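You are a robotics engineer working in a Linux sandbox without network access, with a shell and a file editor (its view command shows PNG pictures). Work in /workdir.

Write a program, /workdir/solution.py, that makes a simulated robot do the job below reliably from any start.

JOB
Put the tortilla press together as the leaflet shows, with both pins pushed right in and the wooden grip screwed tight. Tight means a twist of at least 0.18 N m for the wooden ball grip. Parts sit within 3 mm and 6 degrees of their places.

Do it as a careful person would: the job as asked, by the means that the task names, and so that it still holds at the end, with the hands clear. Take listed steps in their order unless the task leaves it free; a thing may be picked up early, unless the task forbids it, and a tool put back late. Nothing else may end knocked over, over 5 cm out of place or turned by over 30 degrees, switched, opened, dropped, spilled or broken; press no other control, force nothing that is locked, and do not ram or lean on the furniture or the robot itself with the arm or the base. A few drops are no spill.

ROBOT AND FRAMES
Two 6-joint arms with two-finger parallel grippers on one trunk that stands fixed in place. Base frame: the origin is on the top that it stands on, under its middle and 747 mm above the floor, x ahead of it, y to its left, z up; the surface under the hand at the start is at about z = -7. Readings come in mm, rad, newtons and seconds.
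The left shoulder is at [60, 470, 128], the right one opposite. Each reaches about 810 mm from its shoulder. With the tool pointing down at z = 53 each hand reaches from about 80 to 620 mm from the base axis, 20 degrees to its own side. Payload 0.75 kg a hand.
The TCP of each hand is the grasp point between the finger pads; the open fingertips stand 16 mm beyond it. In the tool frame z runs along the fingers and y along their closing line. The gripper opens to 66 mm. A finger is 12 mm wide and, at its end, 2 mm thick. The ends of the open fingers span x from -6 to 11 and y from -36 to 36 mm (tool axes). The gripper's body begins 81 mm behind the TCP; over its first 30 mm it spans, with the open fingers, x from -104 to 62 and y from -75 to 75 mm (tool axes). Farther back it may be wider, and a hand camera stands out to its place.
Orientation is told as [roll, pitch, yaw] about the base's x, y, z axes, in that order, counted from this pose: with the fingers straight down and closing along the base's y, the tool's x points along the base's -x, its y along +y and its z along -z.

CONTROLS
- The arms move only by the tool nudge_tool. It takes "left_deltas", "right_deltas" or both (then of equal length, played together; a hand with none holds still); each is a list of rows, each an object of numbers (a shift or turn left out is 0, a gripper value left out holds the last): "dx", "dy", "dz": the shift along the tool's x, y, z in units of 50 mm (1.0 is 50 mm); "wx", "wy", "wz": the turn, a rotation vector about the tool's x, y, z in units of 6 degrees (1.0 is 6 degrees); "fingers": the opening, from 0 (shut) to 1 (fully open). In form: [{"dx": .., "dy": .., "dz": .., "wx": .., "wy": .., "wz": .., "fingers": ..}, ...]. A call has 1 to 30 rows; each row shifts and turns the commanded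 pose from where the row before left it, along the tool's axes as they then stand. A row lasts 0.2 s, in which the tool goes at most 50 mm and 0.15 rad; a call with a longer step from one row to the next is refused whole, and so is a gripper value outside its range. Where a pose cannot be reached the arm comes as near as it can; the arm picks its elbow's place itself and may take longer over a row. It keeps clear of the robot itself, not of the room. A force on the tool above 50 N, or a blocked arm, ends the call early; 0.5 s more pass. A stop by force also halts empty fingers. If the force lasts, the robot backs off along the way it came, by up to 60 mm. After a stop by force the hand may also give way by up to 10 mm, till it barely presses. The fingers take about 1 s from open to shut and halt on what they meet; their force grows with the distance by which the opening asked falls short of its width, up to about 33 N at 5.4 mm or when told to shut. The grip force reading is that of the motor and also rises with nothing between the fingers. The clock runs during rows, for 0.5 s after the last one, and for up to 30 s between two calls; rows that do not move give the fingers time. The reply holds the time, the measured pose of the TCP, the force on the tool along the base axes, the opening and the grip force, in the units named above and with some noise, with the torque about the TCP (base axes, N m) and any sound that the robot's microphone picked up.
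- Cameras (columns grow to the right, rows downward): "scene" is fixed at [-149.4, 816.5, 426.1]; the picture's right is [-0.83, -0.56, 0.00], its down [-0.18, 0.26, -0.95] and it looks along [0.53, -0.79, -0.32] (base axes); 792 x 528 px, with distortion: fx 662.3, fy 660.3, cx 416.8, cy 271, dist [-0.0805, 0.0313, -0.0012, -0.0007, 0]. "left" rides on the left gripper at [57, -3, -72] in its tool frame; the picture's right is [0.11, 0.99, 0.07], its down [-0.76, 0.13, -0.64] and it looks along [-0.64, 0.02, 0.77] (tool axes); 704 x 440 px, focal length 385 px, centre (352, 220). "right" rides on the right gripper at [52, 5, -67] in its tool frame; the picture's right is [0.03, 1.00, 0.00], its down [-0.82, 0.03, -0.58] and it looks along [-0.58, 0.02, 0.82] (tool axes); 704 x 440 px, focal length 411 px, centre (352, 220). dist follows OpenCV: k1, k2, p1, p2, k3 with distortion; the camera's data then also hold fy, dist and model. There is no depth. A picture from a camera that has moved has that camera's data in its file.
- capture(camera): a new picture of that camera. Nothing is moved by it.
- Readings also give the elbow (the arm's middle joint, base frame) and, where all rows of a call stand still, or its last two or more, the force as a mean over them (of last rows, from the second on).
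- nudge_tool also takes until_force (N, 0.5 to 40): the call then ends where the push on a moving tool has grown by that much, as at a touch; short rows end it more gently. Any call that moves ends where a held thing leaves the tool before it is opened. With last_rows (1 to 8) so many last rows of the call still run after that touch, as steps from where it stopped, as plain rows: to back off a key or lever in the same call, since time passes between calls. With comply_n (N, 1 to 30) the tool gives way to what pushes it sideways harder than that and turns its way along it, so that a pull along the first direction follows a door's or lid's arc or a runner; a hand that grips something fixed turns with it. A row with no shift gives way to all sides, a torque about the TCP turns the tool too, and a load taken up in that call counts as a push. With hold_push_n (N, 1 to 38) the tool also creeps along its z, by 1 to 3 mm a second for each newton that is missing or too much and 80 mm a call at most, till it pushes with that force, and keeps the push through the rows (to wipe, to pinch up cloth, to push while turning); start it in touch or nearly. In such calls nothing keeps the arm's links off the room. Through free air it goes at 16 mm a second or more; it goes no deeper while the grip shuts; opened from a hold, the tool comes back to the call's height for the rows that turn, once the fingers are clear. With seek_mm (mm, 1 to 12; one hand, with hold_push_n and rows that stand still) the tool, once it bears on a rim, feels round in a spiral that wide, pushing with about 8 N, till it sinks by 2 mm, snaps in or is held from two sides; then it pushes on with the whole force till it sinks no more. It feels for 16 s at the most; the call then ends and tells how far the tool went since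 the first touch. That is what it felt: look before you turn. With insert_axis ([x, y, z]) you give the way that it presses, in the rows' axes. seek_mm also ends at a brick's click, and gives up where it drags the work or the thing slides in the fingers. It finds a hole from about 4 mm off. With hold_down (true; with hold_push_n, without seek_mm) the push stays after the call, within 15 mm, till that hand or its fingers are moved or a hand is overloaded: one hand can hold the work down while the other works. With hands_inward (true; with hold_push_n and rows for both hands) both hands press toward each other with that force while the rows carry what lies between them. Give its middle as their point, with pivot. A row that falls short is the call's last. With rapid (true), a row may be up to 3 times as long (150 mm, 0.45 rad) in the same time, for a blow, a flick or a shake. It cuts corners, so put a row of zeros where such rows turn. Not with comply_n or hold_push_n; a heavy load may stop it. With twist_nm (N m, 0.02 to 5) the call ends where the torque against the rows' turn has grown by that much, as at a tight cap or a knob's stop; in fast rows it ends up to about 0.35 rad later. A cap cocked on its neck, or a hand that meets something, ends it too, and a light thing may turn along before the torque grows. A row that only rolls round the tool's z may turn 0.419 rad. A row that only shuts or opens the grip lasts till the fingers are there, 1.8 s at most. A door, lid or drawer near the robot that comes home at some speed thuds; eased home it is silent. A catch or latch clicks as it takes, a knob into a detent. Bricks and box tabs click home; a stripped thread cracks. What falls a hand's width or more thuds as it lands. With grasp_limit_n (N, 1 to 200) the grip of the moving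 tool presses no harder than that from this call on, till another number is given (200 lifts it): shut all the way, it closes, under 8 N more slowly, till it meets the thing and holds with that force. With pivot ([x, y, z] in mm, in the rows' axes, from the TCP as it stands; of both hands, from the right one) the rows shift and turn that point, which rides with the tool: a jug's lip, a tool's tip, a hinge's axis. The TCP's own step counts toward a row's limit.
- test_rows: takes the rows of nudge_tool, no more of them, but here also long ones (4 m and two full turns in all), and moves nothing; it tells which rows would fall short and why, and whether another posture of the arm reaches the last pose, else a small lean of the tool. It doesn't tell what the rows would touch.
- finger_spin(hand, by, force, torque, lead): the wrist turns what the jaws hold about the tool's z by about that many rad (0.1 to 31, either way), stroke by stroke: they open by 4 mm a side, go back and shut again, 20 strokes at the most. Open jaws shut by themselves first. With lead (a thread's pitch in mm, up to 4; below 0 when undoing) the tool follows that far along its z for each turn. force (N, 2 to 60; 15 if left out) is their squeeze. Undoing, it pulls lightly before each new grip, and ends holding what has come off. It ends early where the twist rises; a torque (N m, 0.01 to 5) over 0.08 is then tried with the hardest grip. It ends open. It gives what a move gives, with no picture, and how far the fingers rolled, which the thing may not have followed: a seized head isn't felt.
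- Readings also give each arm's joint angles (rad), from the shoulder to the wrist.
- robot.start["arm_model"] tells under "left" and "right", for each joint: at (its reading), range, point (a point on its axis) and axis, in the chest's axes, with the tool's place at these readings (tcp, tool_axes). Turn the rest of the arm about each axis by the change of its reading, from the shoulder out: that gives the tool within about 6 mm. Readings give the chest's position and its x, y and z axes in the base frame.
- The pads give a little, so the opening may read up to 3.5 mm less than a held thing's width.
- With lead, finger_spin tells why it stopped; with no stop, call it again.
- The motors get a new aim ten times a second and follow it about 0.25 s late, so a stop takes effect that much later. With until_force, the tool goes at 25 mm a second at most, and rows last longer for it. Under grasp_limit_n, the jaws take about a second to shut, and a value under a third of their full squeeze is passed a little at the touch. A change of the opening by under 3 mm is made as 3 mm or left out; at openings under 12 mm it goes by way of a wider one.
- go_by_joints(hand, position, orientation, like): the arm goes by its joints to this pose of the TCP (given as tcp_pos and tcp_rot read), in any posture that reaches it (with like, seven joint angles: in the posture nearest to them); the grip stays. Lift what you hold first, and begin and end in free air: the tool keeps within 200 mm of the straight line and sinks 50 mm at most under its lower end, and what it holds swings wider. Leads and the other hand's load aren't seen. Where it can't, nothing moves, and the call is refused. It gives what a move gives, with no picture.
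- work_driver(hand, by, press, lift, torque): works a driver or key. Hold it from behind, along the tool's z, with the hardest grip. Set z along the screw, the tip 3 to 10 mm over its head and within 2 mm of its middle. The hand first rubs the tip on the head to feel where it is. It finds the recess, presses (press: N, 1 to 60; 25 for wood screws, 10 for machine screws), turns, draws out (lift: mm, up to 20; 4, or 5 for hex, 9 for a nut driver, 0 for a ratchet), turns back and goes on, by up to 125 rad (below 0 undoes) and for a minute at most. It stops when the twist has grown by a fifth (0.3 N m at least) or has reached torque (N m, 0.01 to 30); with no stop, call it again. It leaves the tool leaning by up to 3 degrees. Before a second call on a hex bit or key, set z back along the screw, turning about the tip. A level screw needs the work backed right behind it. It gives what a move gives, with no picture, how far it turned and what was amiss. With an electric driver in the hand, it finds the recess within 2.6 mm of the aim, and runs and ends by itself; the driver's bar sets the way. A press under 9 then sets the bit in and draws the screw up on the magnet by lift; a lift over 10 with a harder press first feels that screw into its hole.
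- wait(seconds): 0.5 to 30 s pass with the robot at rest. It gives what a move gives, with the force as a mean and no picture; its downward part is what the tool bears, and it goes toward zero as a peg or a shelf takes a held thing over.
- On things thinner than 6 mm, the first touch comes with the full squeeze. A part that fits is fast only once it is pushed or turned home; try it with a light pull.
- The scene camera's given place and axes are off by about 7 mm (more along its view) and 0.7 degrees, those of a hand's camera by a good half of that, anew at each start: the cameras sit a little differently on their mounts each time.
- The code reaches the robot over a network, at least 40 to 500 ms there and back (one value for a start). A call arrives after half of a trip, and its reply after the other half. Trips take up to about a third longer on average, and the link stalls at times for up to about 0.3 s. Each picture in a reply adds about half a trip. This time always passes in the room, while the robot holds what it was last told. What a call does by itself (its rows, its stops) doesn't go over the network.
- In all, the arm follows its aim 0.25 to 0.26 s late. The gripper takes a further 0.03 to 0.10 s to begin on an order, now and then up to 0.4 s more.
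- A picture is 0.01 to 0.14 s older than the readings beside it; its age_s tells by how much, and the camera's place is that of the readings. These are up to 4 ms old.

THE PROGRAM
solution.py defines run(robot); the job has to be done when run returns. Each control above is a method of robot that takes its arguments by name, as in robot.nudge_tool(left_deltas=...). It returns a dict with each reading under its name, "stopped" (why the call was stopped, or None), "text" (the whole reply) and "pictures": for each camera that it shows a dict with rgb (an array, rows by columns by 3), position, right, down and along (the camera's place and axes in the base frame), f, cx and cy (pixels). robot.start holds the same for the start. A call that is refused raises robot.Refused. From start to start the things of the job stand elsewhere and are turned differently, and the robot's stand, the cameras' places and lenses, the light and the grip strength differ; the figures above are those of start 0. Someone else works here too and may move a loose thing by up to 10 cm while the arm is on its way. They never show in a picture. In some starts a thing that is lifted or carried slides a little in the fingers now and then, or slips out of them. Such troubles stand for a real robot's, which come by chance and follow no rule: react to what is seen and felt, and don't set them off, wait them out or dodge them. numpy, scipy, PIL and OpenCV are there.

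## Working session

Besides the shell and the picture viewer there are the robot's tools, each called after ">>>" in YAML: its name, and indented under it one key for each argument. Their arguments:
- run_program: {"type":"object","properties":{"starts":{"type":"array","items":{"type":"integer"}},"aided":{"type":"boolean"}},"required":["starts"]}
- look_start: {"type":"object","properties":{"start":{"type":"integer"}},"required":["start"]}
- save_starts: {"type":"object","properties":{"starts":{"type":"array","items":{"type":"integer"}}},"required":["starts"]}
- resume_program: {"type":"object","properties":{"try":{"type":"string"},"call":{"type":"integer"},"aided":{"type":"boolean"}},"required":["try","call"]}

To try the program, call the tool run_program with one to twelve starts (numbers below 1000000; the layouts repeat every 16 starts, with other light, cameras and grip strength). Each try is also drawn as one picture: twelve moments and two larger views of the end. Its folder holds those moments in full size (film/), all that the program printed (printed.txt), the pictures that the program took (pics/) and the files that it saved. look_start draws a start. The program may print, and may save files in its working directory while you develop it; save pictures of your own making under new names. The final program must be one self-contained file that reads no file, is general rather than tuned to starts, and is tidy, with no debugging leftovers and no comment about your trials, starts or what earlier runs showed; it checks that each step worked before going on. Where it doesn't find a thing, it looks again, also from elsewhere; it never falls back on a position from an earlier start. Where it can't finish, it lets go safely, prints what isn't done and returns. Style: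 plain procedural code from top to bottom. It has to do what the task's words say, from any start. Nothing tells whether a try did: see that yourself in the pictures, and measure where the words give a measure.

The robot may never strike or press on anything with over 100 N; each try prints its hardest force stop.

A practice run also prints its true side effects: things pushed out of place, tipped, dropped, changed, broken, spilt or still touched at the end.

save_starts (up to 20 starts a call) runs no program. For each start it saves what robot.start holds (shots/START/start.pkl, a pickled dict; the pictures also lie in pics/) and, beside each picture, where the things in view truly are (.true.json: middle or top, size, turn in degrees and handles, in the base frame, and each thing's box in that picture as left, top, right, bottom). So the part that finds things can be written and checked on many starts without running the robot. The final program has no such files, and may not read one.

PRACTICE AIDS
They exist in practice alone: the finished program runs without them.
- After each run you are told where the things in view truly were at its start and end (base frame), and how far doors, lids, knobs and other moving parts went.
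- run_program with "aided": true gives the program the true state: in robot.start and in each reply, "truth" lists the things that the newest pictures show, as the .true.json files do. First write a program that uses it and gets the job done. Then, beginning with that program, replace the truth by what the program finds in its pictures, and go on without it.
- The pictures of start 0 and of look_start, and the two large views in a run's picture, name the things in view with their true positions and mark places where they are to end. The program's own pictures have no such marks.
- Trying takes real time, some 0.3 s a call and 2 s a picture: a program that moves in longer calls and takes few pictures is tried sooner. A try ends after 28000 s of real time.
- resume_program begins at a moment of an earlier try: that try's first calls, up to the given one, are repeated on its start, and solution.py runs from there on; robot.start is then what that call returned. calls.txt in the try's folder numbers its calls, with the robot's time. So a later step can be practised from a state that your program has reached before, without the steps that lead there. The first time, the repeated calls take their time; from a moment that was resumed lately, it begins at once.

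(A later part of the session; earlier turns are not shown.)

```bash
cd /workdir/dev; ls; cat o_lu2.py; cat o_lu1.py; cat o_lu0.py; cat t_lu.py
```

```text
build.py
calls.py
crop.py
ed.py
ends.py
fing.py
fit0.pkl
fit0.py
fit1.py
fit2.py
geo.py
jt.py
last.py
lay.py
lib.py
libold.py
lint.py
models.py
mont.py
nt.sh
o_aim.py
o_al.py
o_at.py
o_b.py
o_bias.py
o_board.py
o_bore.py
o_cmp.py
o_creep.py
o_cross.py
o_drag.py
o_eye.py
o_false.py
o_fin.py
o_find.py
o_flip.py
o_fric.py
o_gm.py
o_gm2.py
o_gr.py
o_hd.py
o_hd2.py
o_hit.py
o_hold.py
o_ih.py
o_j.py
o_jd.py
o_lev.py
o_lie.py
o_lie2.py
o_loc.py
o_lu0.py
o_lu1.py
o_lu2.py
o_lv.py
o_marks.py
o_mem.py
o_miss.py
o_mouth.py
o_out.py
o_pin.py
o_pl.py
o_pq.py
o_ps.py
o_rel.py
o_rl.py
o_room.py
o_sd.py
o_sl.py
o_slide.py
o_srch.py
o_st.py
o_sur.py
o_tip.py
o_tip2.py
o_top.py
o_tr.py
o_tw.py
o_twin.py
o_vw.py
ov.py
p1_core.py
p2_find.py
p3_move.py
p4_look.py
p5_take.py
p6_slide.py
p7_pins.py
p8_grip.py
p9_run.py
pm.py
probe_lib.py
rp.py
t1.py
t2.py
t3.py
t4.py
t_end.py
t_go.py
t_grip.py
t_hd.py
t_id.py
t_lu.py
t_pin.py
t_push.py
t_settle.py
t_stuck.py
t_survey.py
t_sv.py
th.pkl
wrap.py
from o_lu1 import *
def joint(S,own):
    loosen('base',(2,2,0),.02*Z); start=W['est'],W['cov']; tried=[]
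    for a in (-4.5,-3,-1.5,0,1.5,3,4.5):
        W['est'],W['cov']=dict(start[0]),start[1].copy()
        assume('plate',swung('plate',a),(.7,.5,.3),(.003,.003,.008),'base')
        for s in S:
            for n in ('plate','base'): _see(s,n)
        tried.append((likeness('base',S)+likeness('plate',S),W['est'],W['cov'],now()[0]))
    p,W['est'],W['cov'],x=max(tried,key=itemgetter(0))
    lies_right('lever',own)
    return p-max([t[0] for t in tried if abs(t[3]-x)>1.5],default=0)
def one(k):
    s=sets[k]; rnd=np.random.default_rng(k)
    S=[reshot(c) for c in s['C']+s['B']]; st=s['C'][-1]['state']; W.update(_cp.deepcopy(st)); out=[true(s),now()]; m=[]
    D=pose((rnd.choice([-3,3]),0,0),rnd.choice([-2,2])*DEG*Z)
    for pick in ((0,3),(0,3,6,7)):
        W.update(_cp.deepcopy(st)); W['est']['base']=W['est']['base']@D; W['est']['lever']=inv(D)@W['est']['lever']
        m.append(joint([S[i] for i in pick],[S[0],S[3]])); out.append(now())
    return np.array(out),m
R=Pool(2).map(one,range(len(sets)))
for s,(o,m) in zip(sets,R): print(s['run'],'plate',o[:,0],np.array(m),'grip',o[:,2])
E=np.array([o[1:]-o[0] for o,_ in R]); np.set_printoptions(precision=2); print(E.mean(0).T,E.std(0).T)
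from rp import *
from multiprocessing import Pool
cv2.setNumThreads(1); lib.see=_see
sets=pickle.load(open('/tmp/lu.pkl','rb'))
def true(s):
    t=s['truth']; b=t[_TN['base']]; B=inv(pose(b['centre'],b['yaw']*DEG*Z))
    return np.array([apply(B,t[_TN[n]]['centre'])[0] for n in ('plate','lever','grip')])
def now():
    B=inv(where('base')); return np.array([apply(B,spot('plate',_TC['plate']))[0],apply(B,spot('lever',_TC['lever']))[0],apply(B,spot('lever',STUD_TOP))[0]])
def swung(n,a): return pose(size()*HINGE[n],a*DEG*Z)@pose(-size()*EYE[n])
def joint(S):
    loosen('base',(1,1,0),.01*Z); start=W['est'],W['cov']; tried=[]
    for a in (-4.5,-3,-1.5,0,1.5,3,4.5):
        W['est'],W['cov']=dict(start[0]),start[1].copy()
        assume('plate',swung('plate',a),(.5,.5,.3),(.003,.003,.006),'base')
        for s in S:
            for n in ('plate','base'): _see(s,n)
        tried.append((likeness('base',S)+likeness('plate',S),W['est'],W['cov'],now()[0]))
    p,W['est'],W['cov'],x=max(tried,key=itemgetter(0))
    return p-max([t[0] for t in tried if abs(t[3]-x)>1.5],default=0)
def one(s):
    S=[reshot(c) for c in s['C']]; st=s['C'][-1]['state']; out=[true(s),now()]; m=[]
    for pick in ((0,3),(2,5),(1,4)):
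        W.update(_cp.deepcopy(st)); m.append(joint([S[i] for i in pick])); out.append(now())
    return np.array(out),m
if __name__=='__main__':
    R=Pool(4).map(one,sets)
    for s,(o,m) in zip(sets,R): print(s['run'],s['n'],'plate',o[:,0],'margin',np.array(m),'grip',o[:2,2])
    E=np.array([o[1:]-o[0] for o,_ in R]); np.set_printoptions(precision=2); print(E.mean(0).T,E.std(0).T)
from rp import *
sets=[]
for run in sorted(glob.glob('/workdir/runs/060*')):
    L=pickle.load(open(run+'/log.pkl','rb'))
    for i,d in enumerate(L):
        if d.get('tag')=='views':
            C=[c for c in L[i:i+60] if c['call']=='capture'][:6]
            tr={}
            for c in C:
                for t in c['truth']: tr[t['name']+(str(int(t['centre'][2]>50)) if 'pin' in t['name'] else '')]=t
            sets.append(dict(run=run[-3:],n=d['n'],state=d['state'],C=C,truth=tr))
pickle.dump(sets,open('/tmp/lu.pkl','wb')); print(len(sets))
ims=[]
for s in (sets[2],sets[-1]):
    for c in s['C']: ims.append(cv2.resize(overlay(reshot(c),[])[0],None,fx=.66,fy=.66,interpolation=cv2.INTER_AREA))
sheet(ims,3)

def line_up():
    for within in (1.7, 1.7, 1.9, 2.1, 2.3, 2.3):
        inspect_press("right")
        mark("views")
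        for hand in HANDS[::-1]:
            park(OTHER[hand])
            for x, dip, distance in ((70, 62, 260), (60, 78, 280), (80, 67, 185)):
                target = spot("base", (-x * SIDE[hand], 0, 18))
                look(hand, target, heading(middle("base") - target), dip * DEG, distance)
        mark("viewed")
        if not (straighten("lever", 6) or straighten("plate", within) or straighten("lever", within)):
            return
    raise Setback("the plate and the lever don't stay in line")
```

```bash
cd /workdir/dev; cat p6_slide.py; cat p9_run.py; cat rp.py
```

```text
# ---------------------------------------------------------------- making room and reach

# For each step, the point of the base that the hand works at, and how far from its shoulder it may be.
REACH = {"plate": (ZERO, 560), "first pin": (LOW_HINGE + 33 * X, 590), "lever": (ZERO, 560),
         "second pin": (TALL_HINGE + 33 * X, 590), "grip": (TALL_HINGE + STUD_TOP, 547)}
NEAREST = 120  # a hand has room to work from this far ahead of the trunk
FEET_RADIUS = 85


def base_state():
    T = where("base")
    return np.array([*T[:2, 3], heading(T[:3, 0])])


def in_base_axes(states, points):
    """The points' level coordinates in the axes of a base at each of the states (x, y, yaw)."""
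    turned = ((points[:, 0] - states[:, :1] + 1j * (points[:, 1] - states[:, 1:2]))
              * np.exp(-1j * states[:, 2:])) / size()
    return turned.real, turned.imag


def crowding(states, posts):
    """By how many mm a base at each of the states is too near to other parts or the board's edge."""
    x, y = in_base_axes(states, posts)
    gap = np.minimum(np.hypot(x, y) - 81, np.hypot(x, abs(y) - 92) - 30).min(1, initial=99)
    beyond = abs(apply(inv(W["board"]), states * [1, 1, 0])[:, :2]) + 95 * size() - W["board size"]
    return 2 * ((8 - gap).clip(0) + beyond.clip(0).sum(1))


def awkwardness(states, posts, name):
    """By how many mm reach and room fall short for fitting a part. A pin has to go in along the
    arm's reach, where the arm pushes well and gives way sideways. The ears that take the plate
    or the lever must not face away from the hand that looks on."""
    point, reach = REACH[name]
    shoulder = in_base_axes(states, SHOULDER[worker(name)][None])
    x, y = shoulder[0][:, 0] - point[0], shoulder[1][:, 0] - point[1]
    short = (size() * np.hypot(x, y) - reach).clip(0)
    short += (NEAREST - states[:, 0] + size() * point[1] * np.sin(states[:, 2])).clip(0)
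    if name in PINS:
        short += 2 * (abs(np.arctan2(y, x)) / DEG - 12).clip(0)
    if name in EYE:
        x, y = in_base_axes(states, SHOULDER[OTHER[worker(name)]][None])
        short += 2 * (abs(np.arctan2(x, y * np.sign(HINGE[name][1])))[:, 0] / DEG - 132).clip(0)
    if name in ("first pin", "grip"):
        turned = states[:, 2] - heading(W["board"][:3, 0])
        ahead = apply(inv(W["board"]), states * [1, 1, 0])[:, 0] - size() * point[1] * np.sin(turned)
        short += 0.7 * (ahead + 30 - W["board size"][0]).clip(0)
    if name == "first pin":
        x, y = in_base_axes(states, posts[posts[:, 2] > ground() + 12])
        short += np.minimum(45 - abs(x - 68), 28 - abs(y - point[1])).max(1, initial=0)
    return short


def slide_path(change):
    """The base's states along a steady turn about one point, from where it is now."""
    angles = np.linspace(0, change[2] + 1e-6, 9)
    shifts = complex(*change[:2]) * np.expm1(1j * angles) / np.expm1(1j * angles[-1])
    return base_state() + np.c_[shifts.real, shifts.imag, angles]


def skid(changes, handle):
    """By how many mm each slide strays from how the base would trail after the handle by itself.
    That much the fingers have to force, which twists the handle out of them."""
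    angles = changes[:, 2] + 1e-6
    pull = changes @ [1, 1j, 0] * 1j * angles / np.expm1(1j * angles) * np.exp(-1j * base_state()[2])
    return (abs(pull.real + FEET_RADIUS ** 2 * angles / handle[1])
            - 0.25 * np.hypot(abs(pull), FEET_RADIUS * angles)).clip(0)


def drawbacks(states, posts, steps):
    return crowding(states, posts) + sum(weight * awkwardness(states, posts, name)
                                         for weight, name in zip((1.5, 0.5, 0.5, 0.5), steps))


def best_slide(handle, posts, steps):
    changes = np.mgrid[-160:161:10, -200:201:10, -175:180:5].reshape(3, -1).T * [1, 1, DEG]
    effort = 3 * skid(changes, handle) + 0.05 * np.linalg.norm(changes * [1, 1, 80], axis=1)
    likely = np.argsort(effort + drawbacks(base_state() + changes, posts[:0], steps))[:3000]
    costs = effort[likely] + drawbacks(base_state() + changes[likely], posts, steps)
    paths = [(costs[i], slide_path(changes[likely[i]])) for i in np.argsort(costs)[:600]]
    return min(paths, key=lambda path: path[0] + crowding(path[1][1:], posts).max())[1]


def plan_slide(posts, steps, gain):
    """The part, hand, grasp, width and path for the slide that best suits the steps to come, by a
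    free pair of ears or by the pinned lever. None if no slide brings that gain."""
    handles = [("base", 49, HINGE[pin] + Z - X) for pin in PINS if not engaged(pin)]
    handles += [("lever", 13.2, np.array([0, 65, 53]))] * engaged("second pin")
    plans = [(drawbacks(base_state()[None], posts, steps)[0] - gain, None)]
    for name, width, handle in handles:
        states = best_slide(handle, posts, steps)
        path = [pose((x, y, ground()), yaw * Z) for x, y, yaw in states]
        for hand, yaw, pitch in product(HANDS, (90, -90), (0, 20, -20)):
            hold = grasp(handle, yaw, pitch)
            strains = [strain(hand, T @ hold, min(66, width + 20), posts) for T in path]
            flips = abs(np.diff([joints_for(hand, T @ hold)[5] for T in path[:1] + path])) > 2
            costs = drawbacks(states, posts, steps) + 25 * np.maximum.accumulate(strains + 99 * flips) ** 2
            stretch = max(0, length(spot("base", handle) - SHOULDER[hand]) - 530)
            plans += [(costs[end] + (abs(pitch) + stretch + 54 - handle[2]) / 5,
                       (name, hand, hold, width, path[1:end + 1])) for end in range(2, 9)]
    return min(plans, key=itemgetter(0))[1]


def steady_board(hand, path):
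    """Presses on a bare spot of the board, well away from the path of the press."""
    x, y, _ = apply(W["board"], (-30, SIDE[hand] * (W["board size"][1] - 70), 0))
    shot = wide_look(hand, x, abs(y), -30, 70)
    plain = shot["tensor"][..., 3] < 4 * np.median(shot["tensor"][..., 3])
    green = np.uint8(from_above(shot, coloured(shot, "green") & plain, ground()) > 0.5)
    bare = CELL * cv2.distanceTransform(cv2.medianBlur(green, 3), cv2.DIST_L2, 5)
    posts, plans = obstacles()[::2], []
    for i, j in 5 * np.argwhere(bare[::5, ::5] > 12):
        at = GRID[i, j] + ground() * Z
        T = pose(at, heading(at - SHOULDER[hand]) * Z) @ turn(np.pi * Y) @ pose(-FINGERTIP)
        apart = min(length(at - stop[:3, 3]) for stop in path)
        plans.append((2 * min(bare[i, j], 35) + min(gap_to(posts, at[None], 0), 65) + min(apart, 260)
                      - 30 * strain(hand, T, 4, posts) - 0.02 * length(at - SHOULDER[hand]), T))
    if not plans:
        raise Setback("there is no bare spot to hold the board at")
    goal = max(plans, key=itemgetter(0))[1]
    note('steady', hand, goal[:3, 3], max(plans, key=itemgetter(0))[0] - 395)
    touch_down(hand, goal)
    for newtons in (10, 16, 18):
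        press_down(hand, newtons)


def slide_base(name, hand, hold, width, path):
    """Slides the press along the path, by a grasp on the base or on the lever, while the other hand
    holds the board. The lever has to take up the play of its hinge first."""
    note('slide', base_state() / [1, 1, DEG], (hand, round(hold[1, 3]), len(path), path[-1][:2, 3], round(heading(path[-1][:3, 0]) / DEG)))
    hinge = inv(where("base")) @ seat(name) if name == "lever" else np.eye(4)
    hold = inv(hinge) @ hold
    aside = apply(inv(where("base")) @ path[-1] @ hinge, hold[:3, 3])[0]
    grasped = hinge @ turn(-np.clip(aside / 60, -0.08, 0.08) * (name == "lever") * Z) @ hold
    park(hand)
    steady_board(OTHER[hand], path)
    close_on(name, hand, hold, width)
    for T in path + path[-1:]:
        guide(hand, T @ grasped, 2 * Z, 1.5, 8)
        if abs(opening(hand) - size() * width) > 5:
            break
    ease(hand)
    T = where(hand) @ inv(grasped)
    assume("base", pose((*T[:2, 3], ground()), heading(T[:3, 0]) * Z), (8, 8, 1), SLANT["base"] + 0.08 * Z)
    fingers(hand, size() * width + 20)
    let_go(hand)
    ease(OTHER[hand])
    let_go(OTHER[hand])
    locate("base", hand)
    inspect_press(OTHER[hand])
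    note('slid', base_state() / [1, 1, DEG])


def make_room(name):
    """Slides the press over the board until the hands have reach and room to fit this part. Before
    the lever covers the last free ears, the steps after it count too. True if a hand had to move."""
    steps = [step for step in STEPS if step not in W["fitted"]]
    loose = [part for part in steps if not engaged(part)
             and not (part in W["est"] and length((middle(part) - middle("base"))[:2]) < 70)]
    for count in range(5):
        if all(awkwardness(base_state()[None], part_points(loose), step)[0] < 12 + 50 * engaged(name)
               for step in steps[:3 if name == "lever" else 1]):
            return count > 0
        for part in EYE:
            if part in loose and part != name and not count:
                locate(part, taker(part))
        plan = plan_slide(part_points(loose)[::2], steps, 5 + 6 * count)
        if not plan:
            break
        slide_base(*plan)
    return True


def straighten(name, within):
    """Swings the pinned plate or lever into line with the base. False if it is in line already.
    A lever that has slid off the plate's rib is lifted back on to it."""
    point = np.array((0, -25, 24) if name == "plate" else (0, 155, 1.5))
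    aside, _, above = apply(inv(seat(name)), spot(name, point)) - size() * point
    note('in line', name, aside, above)
    if abs(aside) < within:
        return False
    hand, hold = min(product(HANDS, [grasp(point, yaw, 0) for yaw in (90, -90)]),
                     key=lambda g: strain(g[0], where(name) @ g[1], 30, obstacles(*PARTS)))
    park(OTHER[hand])
    in_hand = close_on(name, hand, hold, 14.5, gap=16 if name == "plate" else 7)
    goal = seat(name) @ inv(in_hand)
    if name == "lever" and above < -2:
        for height, sideways in ((4, 40), (4, 2), (1, 2)):
            settle(hand, raised(goal, height), PAD, (4, sideways, 2), 5)
    settle(hand, goal, PAD, (4, 0.5, 4), 8)
    ease(hand)
    fingers(hand, 36)
    let_go(hand)
    assume(name, inv(where("base")) @ seat(name), 1, 0.015, "base")
    return True


def line_up():
    """Takes up the play of the hinges, so that plate and lever lie along the middle of the base."""
    for within in (1.7, 1.7, 1.9, 2.1, 2.3, 2.3):
        inspect_press("right")
        if not (straighten("lever", 6) or straighten("plate", within) or straighten("lever", within)):
            return
    raise Setback("the plate and the lever don't stay in line")
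# ---------------------------------------------------------------- the job

def set_aside(name):
    """Lays a held part back where it came from, or else on a free spot of the board nearby."""
    hand, posts, origin, plans = hand_of(name), obstacles()[::3], W["taken from"], []
    edges, places = size() * SHAPES[name]["edges"][::8, :3], [origin]
    for x, y, yaw, rest in product(range(200, 441, 40), range(0, 481, 40), range(4), RESTS[name]):
        T = resting(name, (x, y * SIDE[hand]), yaw * np.pi / 2, *rest[:2])
        places.append(raised(T, ground() - apply(T, edges)[:, 2].min()))
    for T in places:
        points, tool = apply(T, edges), tool_for(name, T)
        beyond = (abs(apply(inv(W["board"]), points)[:, :2]) + 15 - W["board size"]).max()
        plans.append((max(0, 25 - gap_to(posts * [1, 1, 0], points * [1, 1, 0], 0)) + 0.5 * max(0, beyond)
                      + 10 * strain(hand, tool, 45, posts) + 300 * max(0, 0.8 + tool[2, 2])
                      + 0.02 * length(T[:2, 3] - origin[:2, 3]), T))
    goal = min(plans, key=itemgetter(0))[1]
    travel(name, raised(goal, 16))
    for height in (11, 6, 1):
        settle(name, raised(goal, height), size() * MIDDLE[name], 2, 2)


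def clear_hands():
    """Eases both arms, puts down what they still hold, and takes them away from the work."""
    for hand, (name, width) in list(W["held"].items()):
        if opening(hand) < 0.45 * width or engaged(name):
            let_go(hand)
    for hand in sorted(HANDS, key=lambda hand: hand in W["held"]):
        ease(hand)
        if hand in W["held"]:
            set_aside(W["held"][hand][0])
        elif opening(hand) > 8:
            fingers(hand, opening(hand) + 8)
        if where(hand)[2, 3] < ground() + 130:
            let_go(hand)
        park(hand)


def next_step():
    """Does the first step that is still to do. True when none is left and the pins are still in."""
    name = next((name for name in STEPS if name not in W["fitted"]), None)
    if name is None:
        line_up()
        for pin in PINS:
            check_pin(pin)
        return True
    if name == "grip":
        inspect_press(worker(name))
    locate(name, taker(name))
    if make_room(name):
        locate(name, taker(name))
    if name in EYE:
        lay(name)
    elif name in PINS:
        set_pin(name)
    else:
        screw_grip()
    W["fitted"].add(name)
    mark(name)
    return False


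def run(robot):
    begin(robot)
    done = False
    for attempt in range(ATTEMPTS + 2):
        try:
            if attempt:
                clear_hands()
            if attempt >= ATTEMPTS:
                break
            if "board" not in W:
                survey()
            elif not done:
                inspect_press(HANDS[attempt % 2])
            mark('base known')
            while not done:
                done = next_step()
            for hand in HANDS:
                park(hand)
            print("The tortilla press is put together.")
            return
        except (Setback, robot.Refused) as trouble:
            print(f"Setback: {trouble}.")
            mark('setback')
    undone = ["fitting the " + name for name in STEPS if name not in W["fitted"]]
    print("Not done: " + ", ".join(undone + ["lining up and checking the parts"]) + ".")
import os;os.environ["OMP_NUM_THREADS"]=os.environ["OPENBLAS_NUM_THREADS"]="1"
import sys,glob,pickle;sys.path.insert(0,'/workdir/dev')
import lib
from lib import *
from lib import _snap,_see,_cp,_TC,_TN
def load(r): return pickle.load(open(glob.glob('/workdir/runs/%s*'%r)[0]+'/log.pkl','rb'))
class Fake:
    def __init__(s,d): s.d=d
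    def capture(s,camera): return {'pictures':{camera:{**s.d['picture'],'rgb':cv2.imdecode(s.d['picture']['rgb'],1)}}}
def reshot(d,state=None):
    W.update(_cp.deepcopy(state or d['state']));W['reply']=d['reply'];W['robot']=Fake(d);W.setdefault('shots',[]);return _snap(d['kw']['camera'])
def overlay(shot,fits,z=1):
    im=cv2.resize(((shot['rgb'][:,:,::-1]/255.)**.6*255).astype(np.uint8),None,fx=z,fy=z,interpolation=cv2.INTER_CUBIC);P=[]
    for name,est,ok in fits:
        e=in_sight(shot,name,est)
        if len(e[0]):
            P=predict(shot,name,est,*e)[0]
            for u in P: cv2.circle(im,tuple((((u+.5)*z-.5)*8).round().astype(int).tolist()),8,((255,255,0) if name!='base' else (0,255,255)) if ok else (255,0,255),-1,cv2.LINE_AA,3)
    return np.ascontiguousarray(im[::-1,::-1]),((np.array([703,439])-np.median(P,0))*z if len(P) else np.array([352,220])*z)
def sheet(ims,cols,out='/tmp/m.png'):
    while len(ims)%cols: ims.append(ims[0]*0)
    cv2.imwrite(out,np.vstack([np.hstack(ims[i:i+cols]) for i in range(0,len(ims),cols)]))
def label(im,t): cv2.putText(im,t,(3,14),0,.45,(0,0,0),3);cv2.putText(im,t,(3,14),0,.45,(255,255,255),1);return im
if __name__=='__main__':
    # rp.py zoom run:a-b run:n ...   zoom<=1 whole picture; >1 crop round the last fitted part
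    z=float(sys.argv[1]);ims=[]
    for a in sys.argv[2:]:
        r,ns=a.split(':');L=load(r)
        for n in ns.split(','):
          n,_,xy=n.partition('@');lo,hi=int(n.split('-')[0]),int(n.split('-')[-1])
          for d in L:
            if d['call']=='capture' and lo<=d['n']<=hi:
                s=reshot(d)
                if d['fits']: W['parent']=d['fits'][-1]['parent']
                im,c=overlay(s,[(f['name'],f['est'],f['ok']) for f in d['fits']],max(z,1))
                if xy: c=np.array(list(map(float,xy.split('x'))))*z
                im=cv2.resize(im,None,fx=z,fy=z,interpolation=cv2.INTER_AREA) if z<=1 else cv2.getRectSubPix(im,(400,340),tuple(map(float,c)))
                ims.append(label(im,'%s:%d %s '%(r,d['n'],s['hand'][0])+' '.join('%s %.2f'%(f['name'][:3],f['q']) for f in d['fits'])))
    sheet(ims,min(len(ims),max(1,1450//ims[0].shape[1])))
__all__=[k for k in globals() if not k.startswith('__')]
```

```bash
cd /workdir/dev; sed -i '1a from rp import _cp,_see' o_lu2.py; nproc; time python3 o_lu2.py
```

```text
2
378 plate [-2.2 -1.2 -1.5 -1.4] [ 8.3 28.1] grip [-15.1 -12.4 -13.9 -13.5]
378 plate [-2.2 -1.3 -1.5 -1.3] [11.8 28.1] grip [-1.1 -0.  -0.4 -0.4]
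378 plate [-1.2 -0.8 -0.9 -0.8] [10.7 26.6] grip [-2.1 -1.4 -1.2 -1. ]
379 plate [-5.7 -5.4 -5.4 -5.4] [13.3 40.6] grip [2.3 2.6 0.5 1.5]
379 plate [-0.3 -0.1 -0.5 -0.3] [12.5 19.7] grip [2.7 0.7 1.2 1.2]
380 plate [2.5 2.7 2.6 2.6] [17.9 31.6] grip [-12.4 -11.  -11.4 -11.3]
380 plate [2.5 2.8 2.6 2.7] [17.8 37. ] grip [-1.7 -1.1 -1.4 -1.2]
380 plate [-0.7  0.1 -0.2 -0.1] [16.3 32. ] grip [-3.9 -3.  -3.4 -3.2]
380 plate [-0.7  0.2 -0.2 -0.1] [17.3 30.9] grip [-1.1  0.1 -0.9 -0.8]
381 plate [2.  2.1 2.3 1.9] [ 6.8 25. ] grip [-15.2 -14.9 -16.  -15.7]
381 plate [2.  2.2 2.1 2.1] [ 4.8 25.7] grip [-1.3 -1.1 -1.2 -1.3]
381 plate [1.1 1.1 0.7 0.8] [ 4.6 21.8] grip [ 0.8 -0.2 -0.1 -0.4]
382 plate [ 0.  -0.6 -0.8 -0.7] [ 8.2 26.9] grip [19.5 20.3 19.5 19.6]
382 plate [ 0.  -0.3 -0.7 -0.6] [ 8.8 23.1] grip [-0.5  0.8 -0.4 -0.2]
383 plate [1.  1.6 1.6 1.6] [ 8.3 21.4] grip [18.1 18.8 18.3 18.6]
383 plate [1.9 1.7 1.6 1.7] [ 8.3 18.4] grip [1.6 2.  1.2 1.5]
383 plate [1.  1.1 0.6 0.9] [ 8.9 22.9] grip [1.6 1.8 1.4 1.5]
384 plate [2.7 2.5 2.3 2.5] [11.4 21.8] grip [-15.2 -13.3 -14.2 -13.9]
384 plate [2.7 2.3 2.4 2.4] [17.1 27.3] grip [-2.  -1.8 -2.5 -2.3]
384 plate [0.8 1.  0.7 0.8] [10.3 25.8] grip [-0.7  0.  -0.3 -0.4]
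385 plate [0.2 0.6 0.3 0.3] [ 5.2 31.8] grip [1.5 0.5 0.3 0.5]
386 plate [ 0.   0.3 -0.   0. ] [ 9.4 33. ] grip [-19.5 -18.2 -19.1 -19.1]
386 plate [1.  0.4 0.2 0.3] [ 7.  31.2] grip [3.  2.9 2.2 2.6]
386 plate [1.  0.4 0.1 0.2] [ 7.3 28.8] grip [-0.2 -0.9 -0.7 -0.3]
387 plate [0.5 0.7 0.5 0.6] [ 9.7 28.4] grip [-19.6 -19.2 -19.3 -19.3]
387 plate [0.5 1.1 0.6 0.7] [ 8.6 18.3] grip [-2.7 -2.3 -2.7 -2.2]
387 plate [-0.5  0.3  0.   0.2] [13.5 27.7] grip [-3.6 -3.6 -3.9 -3.2]
387 plate [-0.5  0.3  0.1  0.2] [ 8.9 19.7] grip [-1.7 -0.8 -0.9 -0.6]
387 plate [-0.6  0.4 -0.1  0.2] [ 9.8 26. ] grip [-0.7 -1.4 -1.5 -1.6]
388 plate [-1.2 -0.3 -0.7 -0.6] [ 5.6 12.7] grip [5.  5.  4.2 4.6]
388 plate [-1.2 -0.4 -0.7 -0.5] [ 8.5 16.7] grip [-1.  -0.5 -1.  -0.2]
389 plate [1.2 1.8 1.7 1.7] [ 9.8 27.4] grip [-13.9 -12.4 -13.4 -13.5]
389 plate [1.2 1.9 1.6 1.7] [13.7 24.8] grip [-1.2 -0.5 -1.  -1. ]
389 plate [0.3 1.  0.6 0.8] [ 9.1 24.2] grip [-0.9  0.1 -0.8 -0.7]
389 plate [1.2 1.2 0.5 0.7] [ 7.2 18.3] grip [ 0.1  0.1 -0.8 -0.8]
[[ 0.31  0.06  0.16]
 [ 0.06 -0.18 -0.13]
 [ 0.47 -0.07  0.12]] [[0.47 0.46 0.47]
 [0.4  0.41 0.44]
 [0.87 0.72 0.72]]
real	1m41.546s
user	2m53.738s
sys	0m3.097s
```

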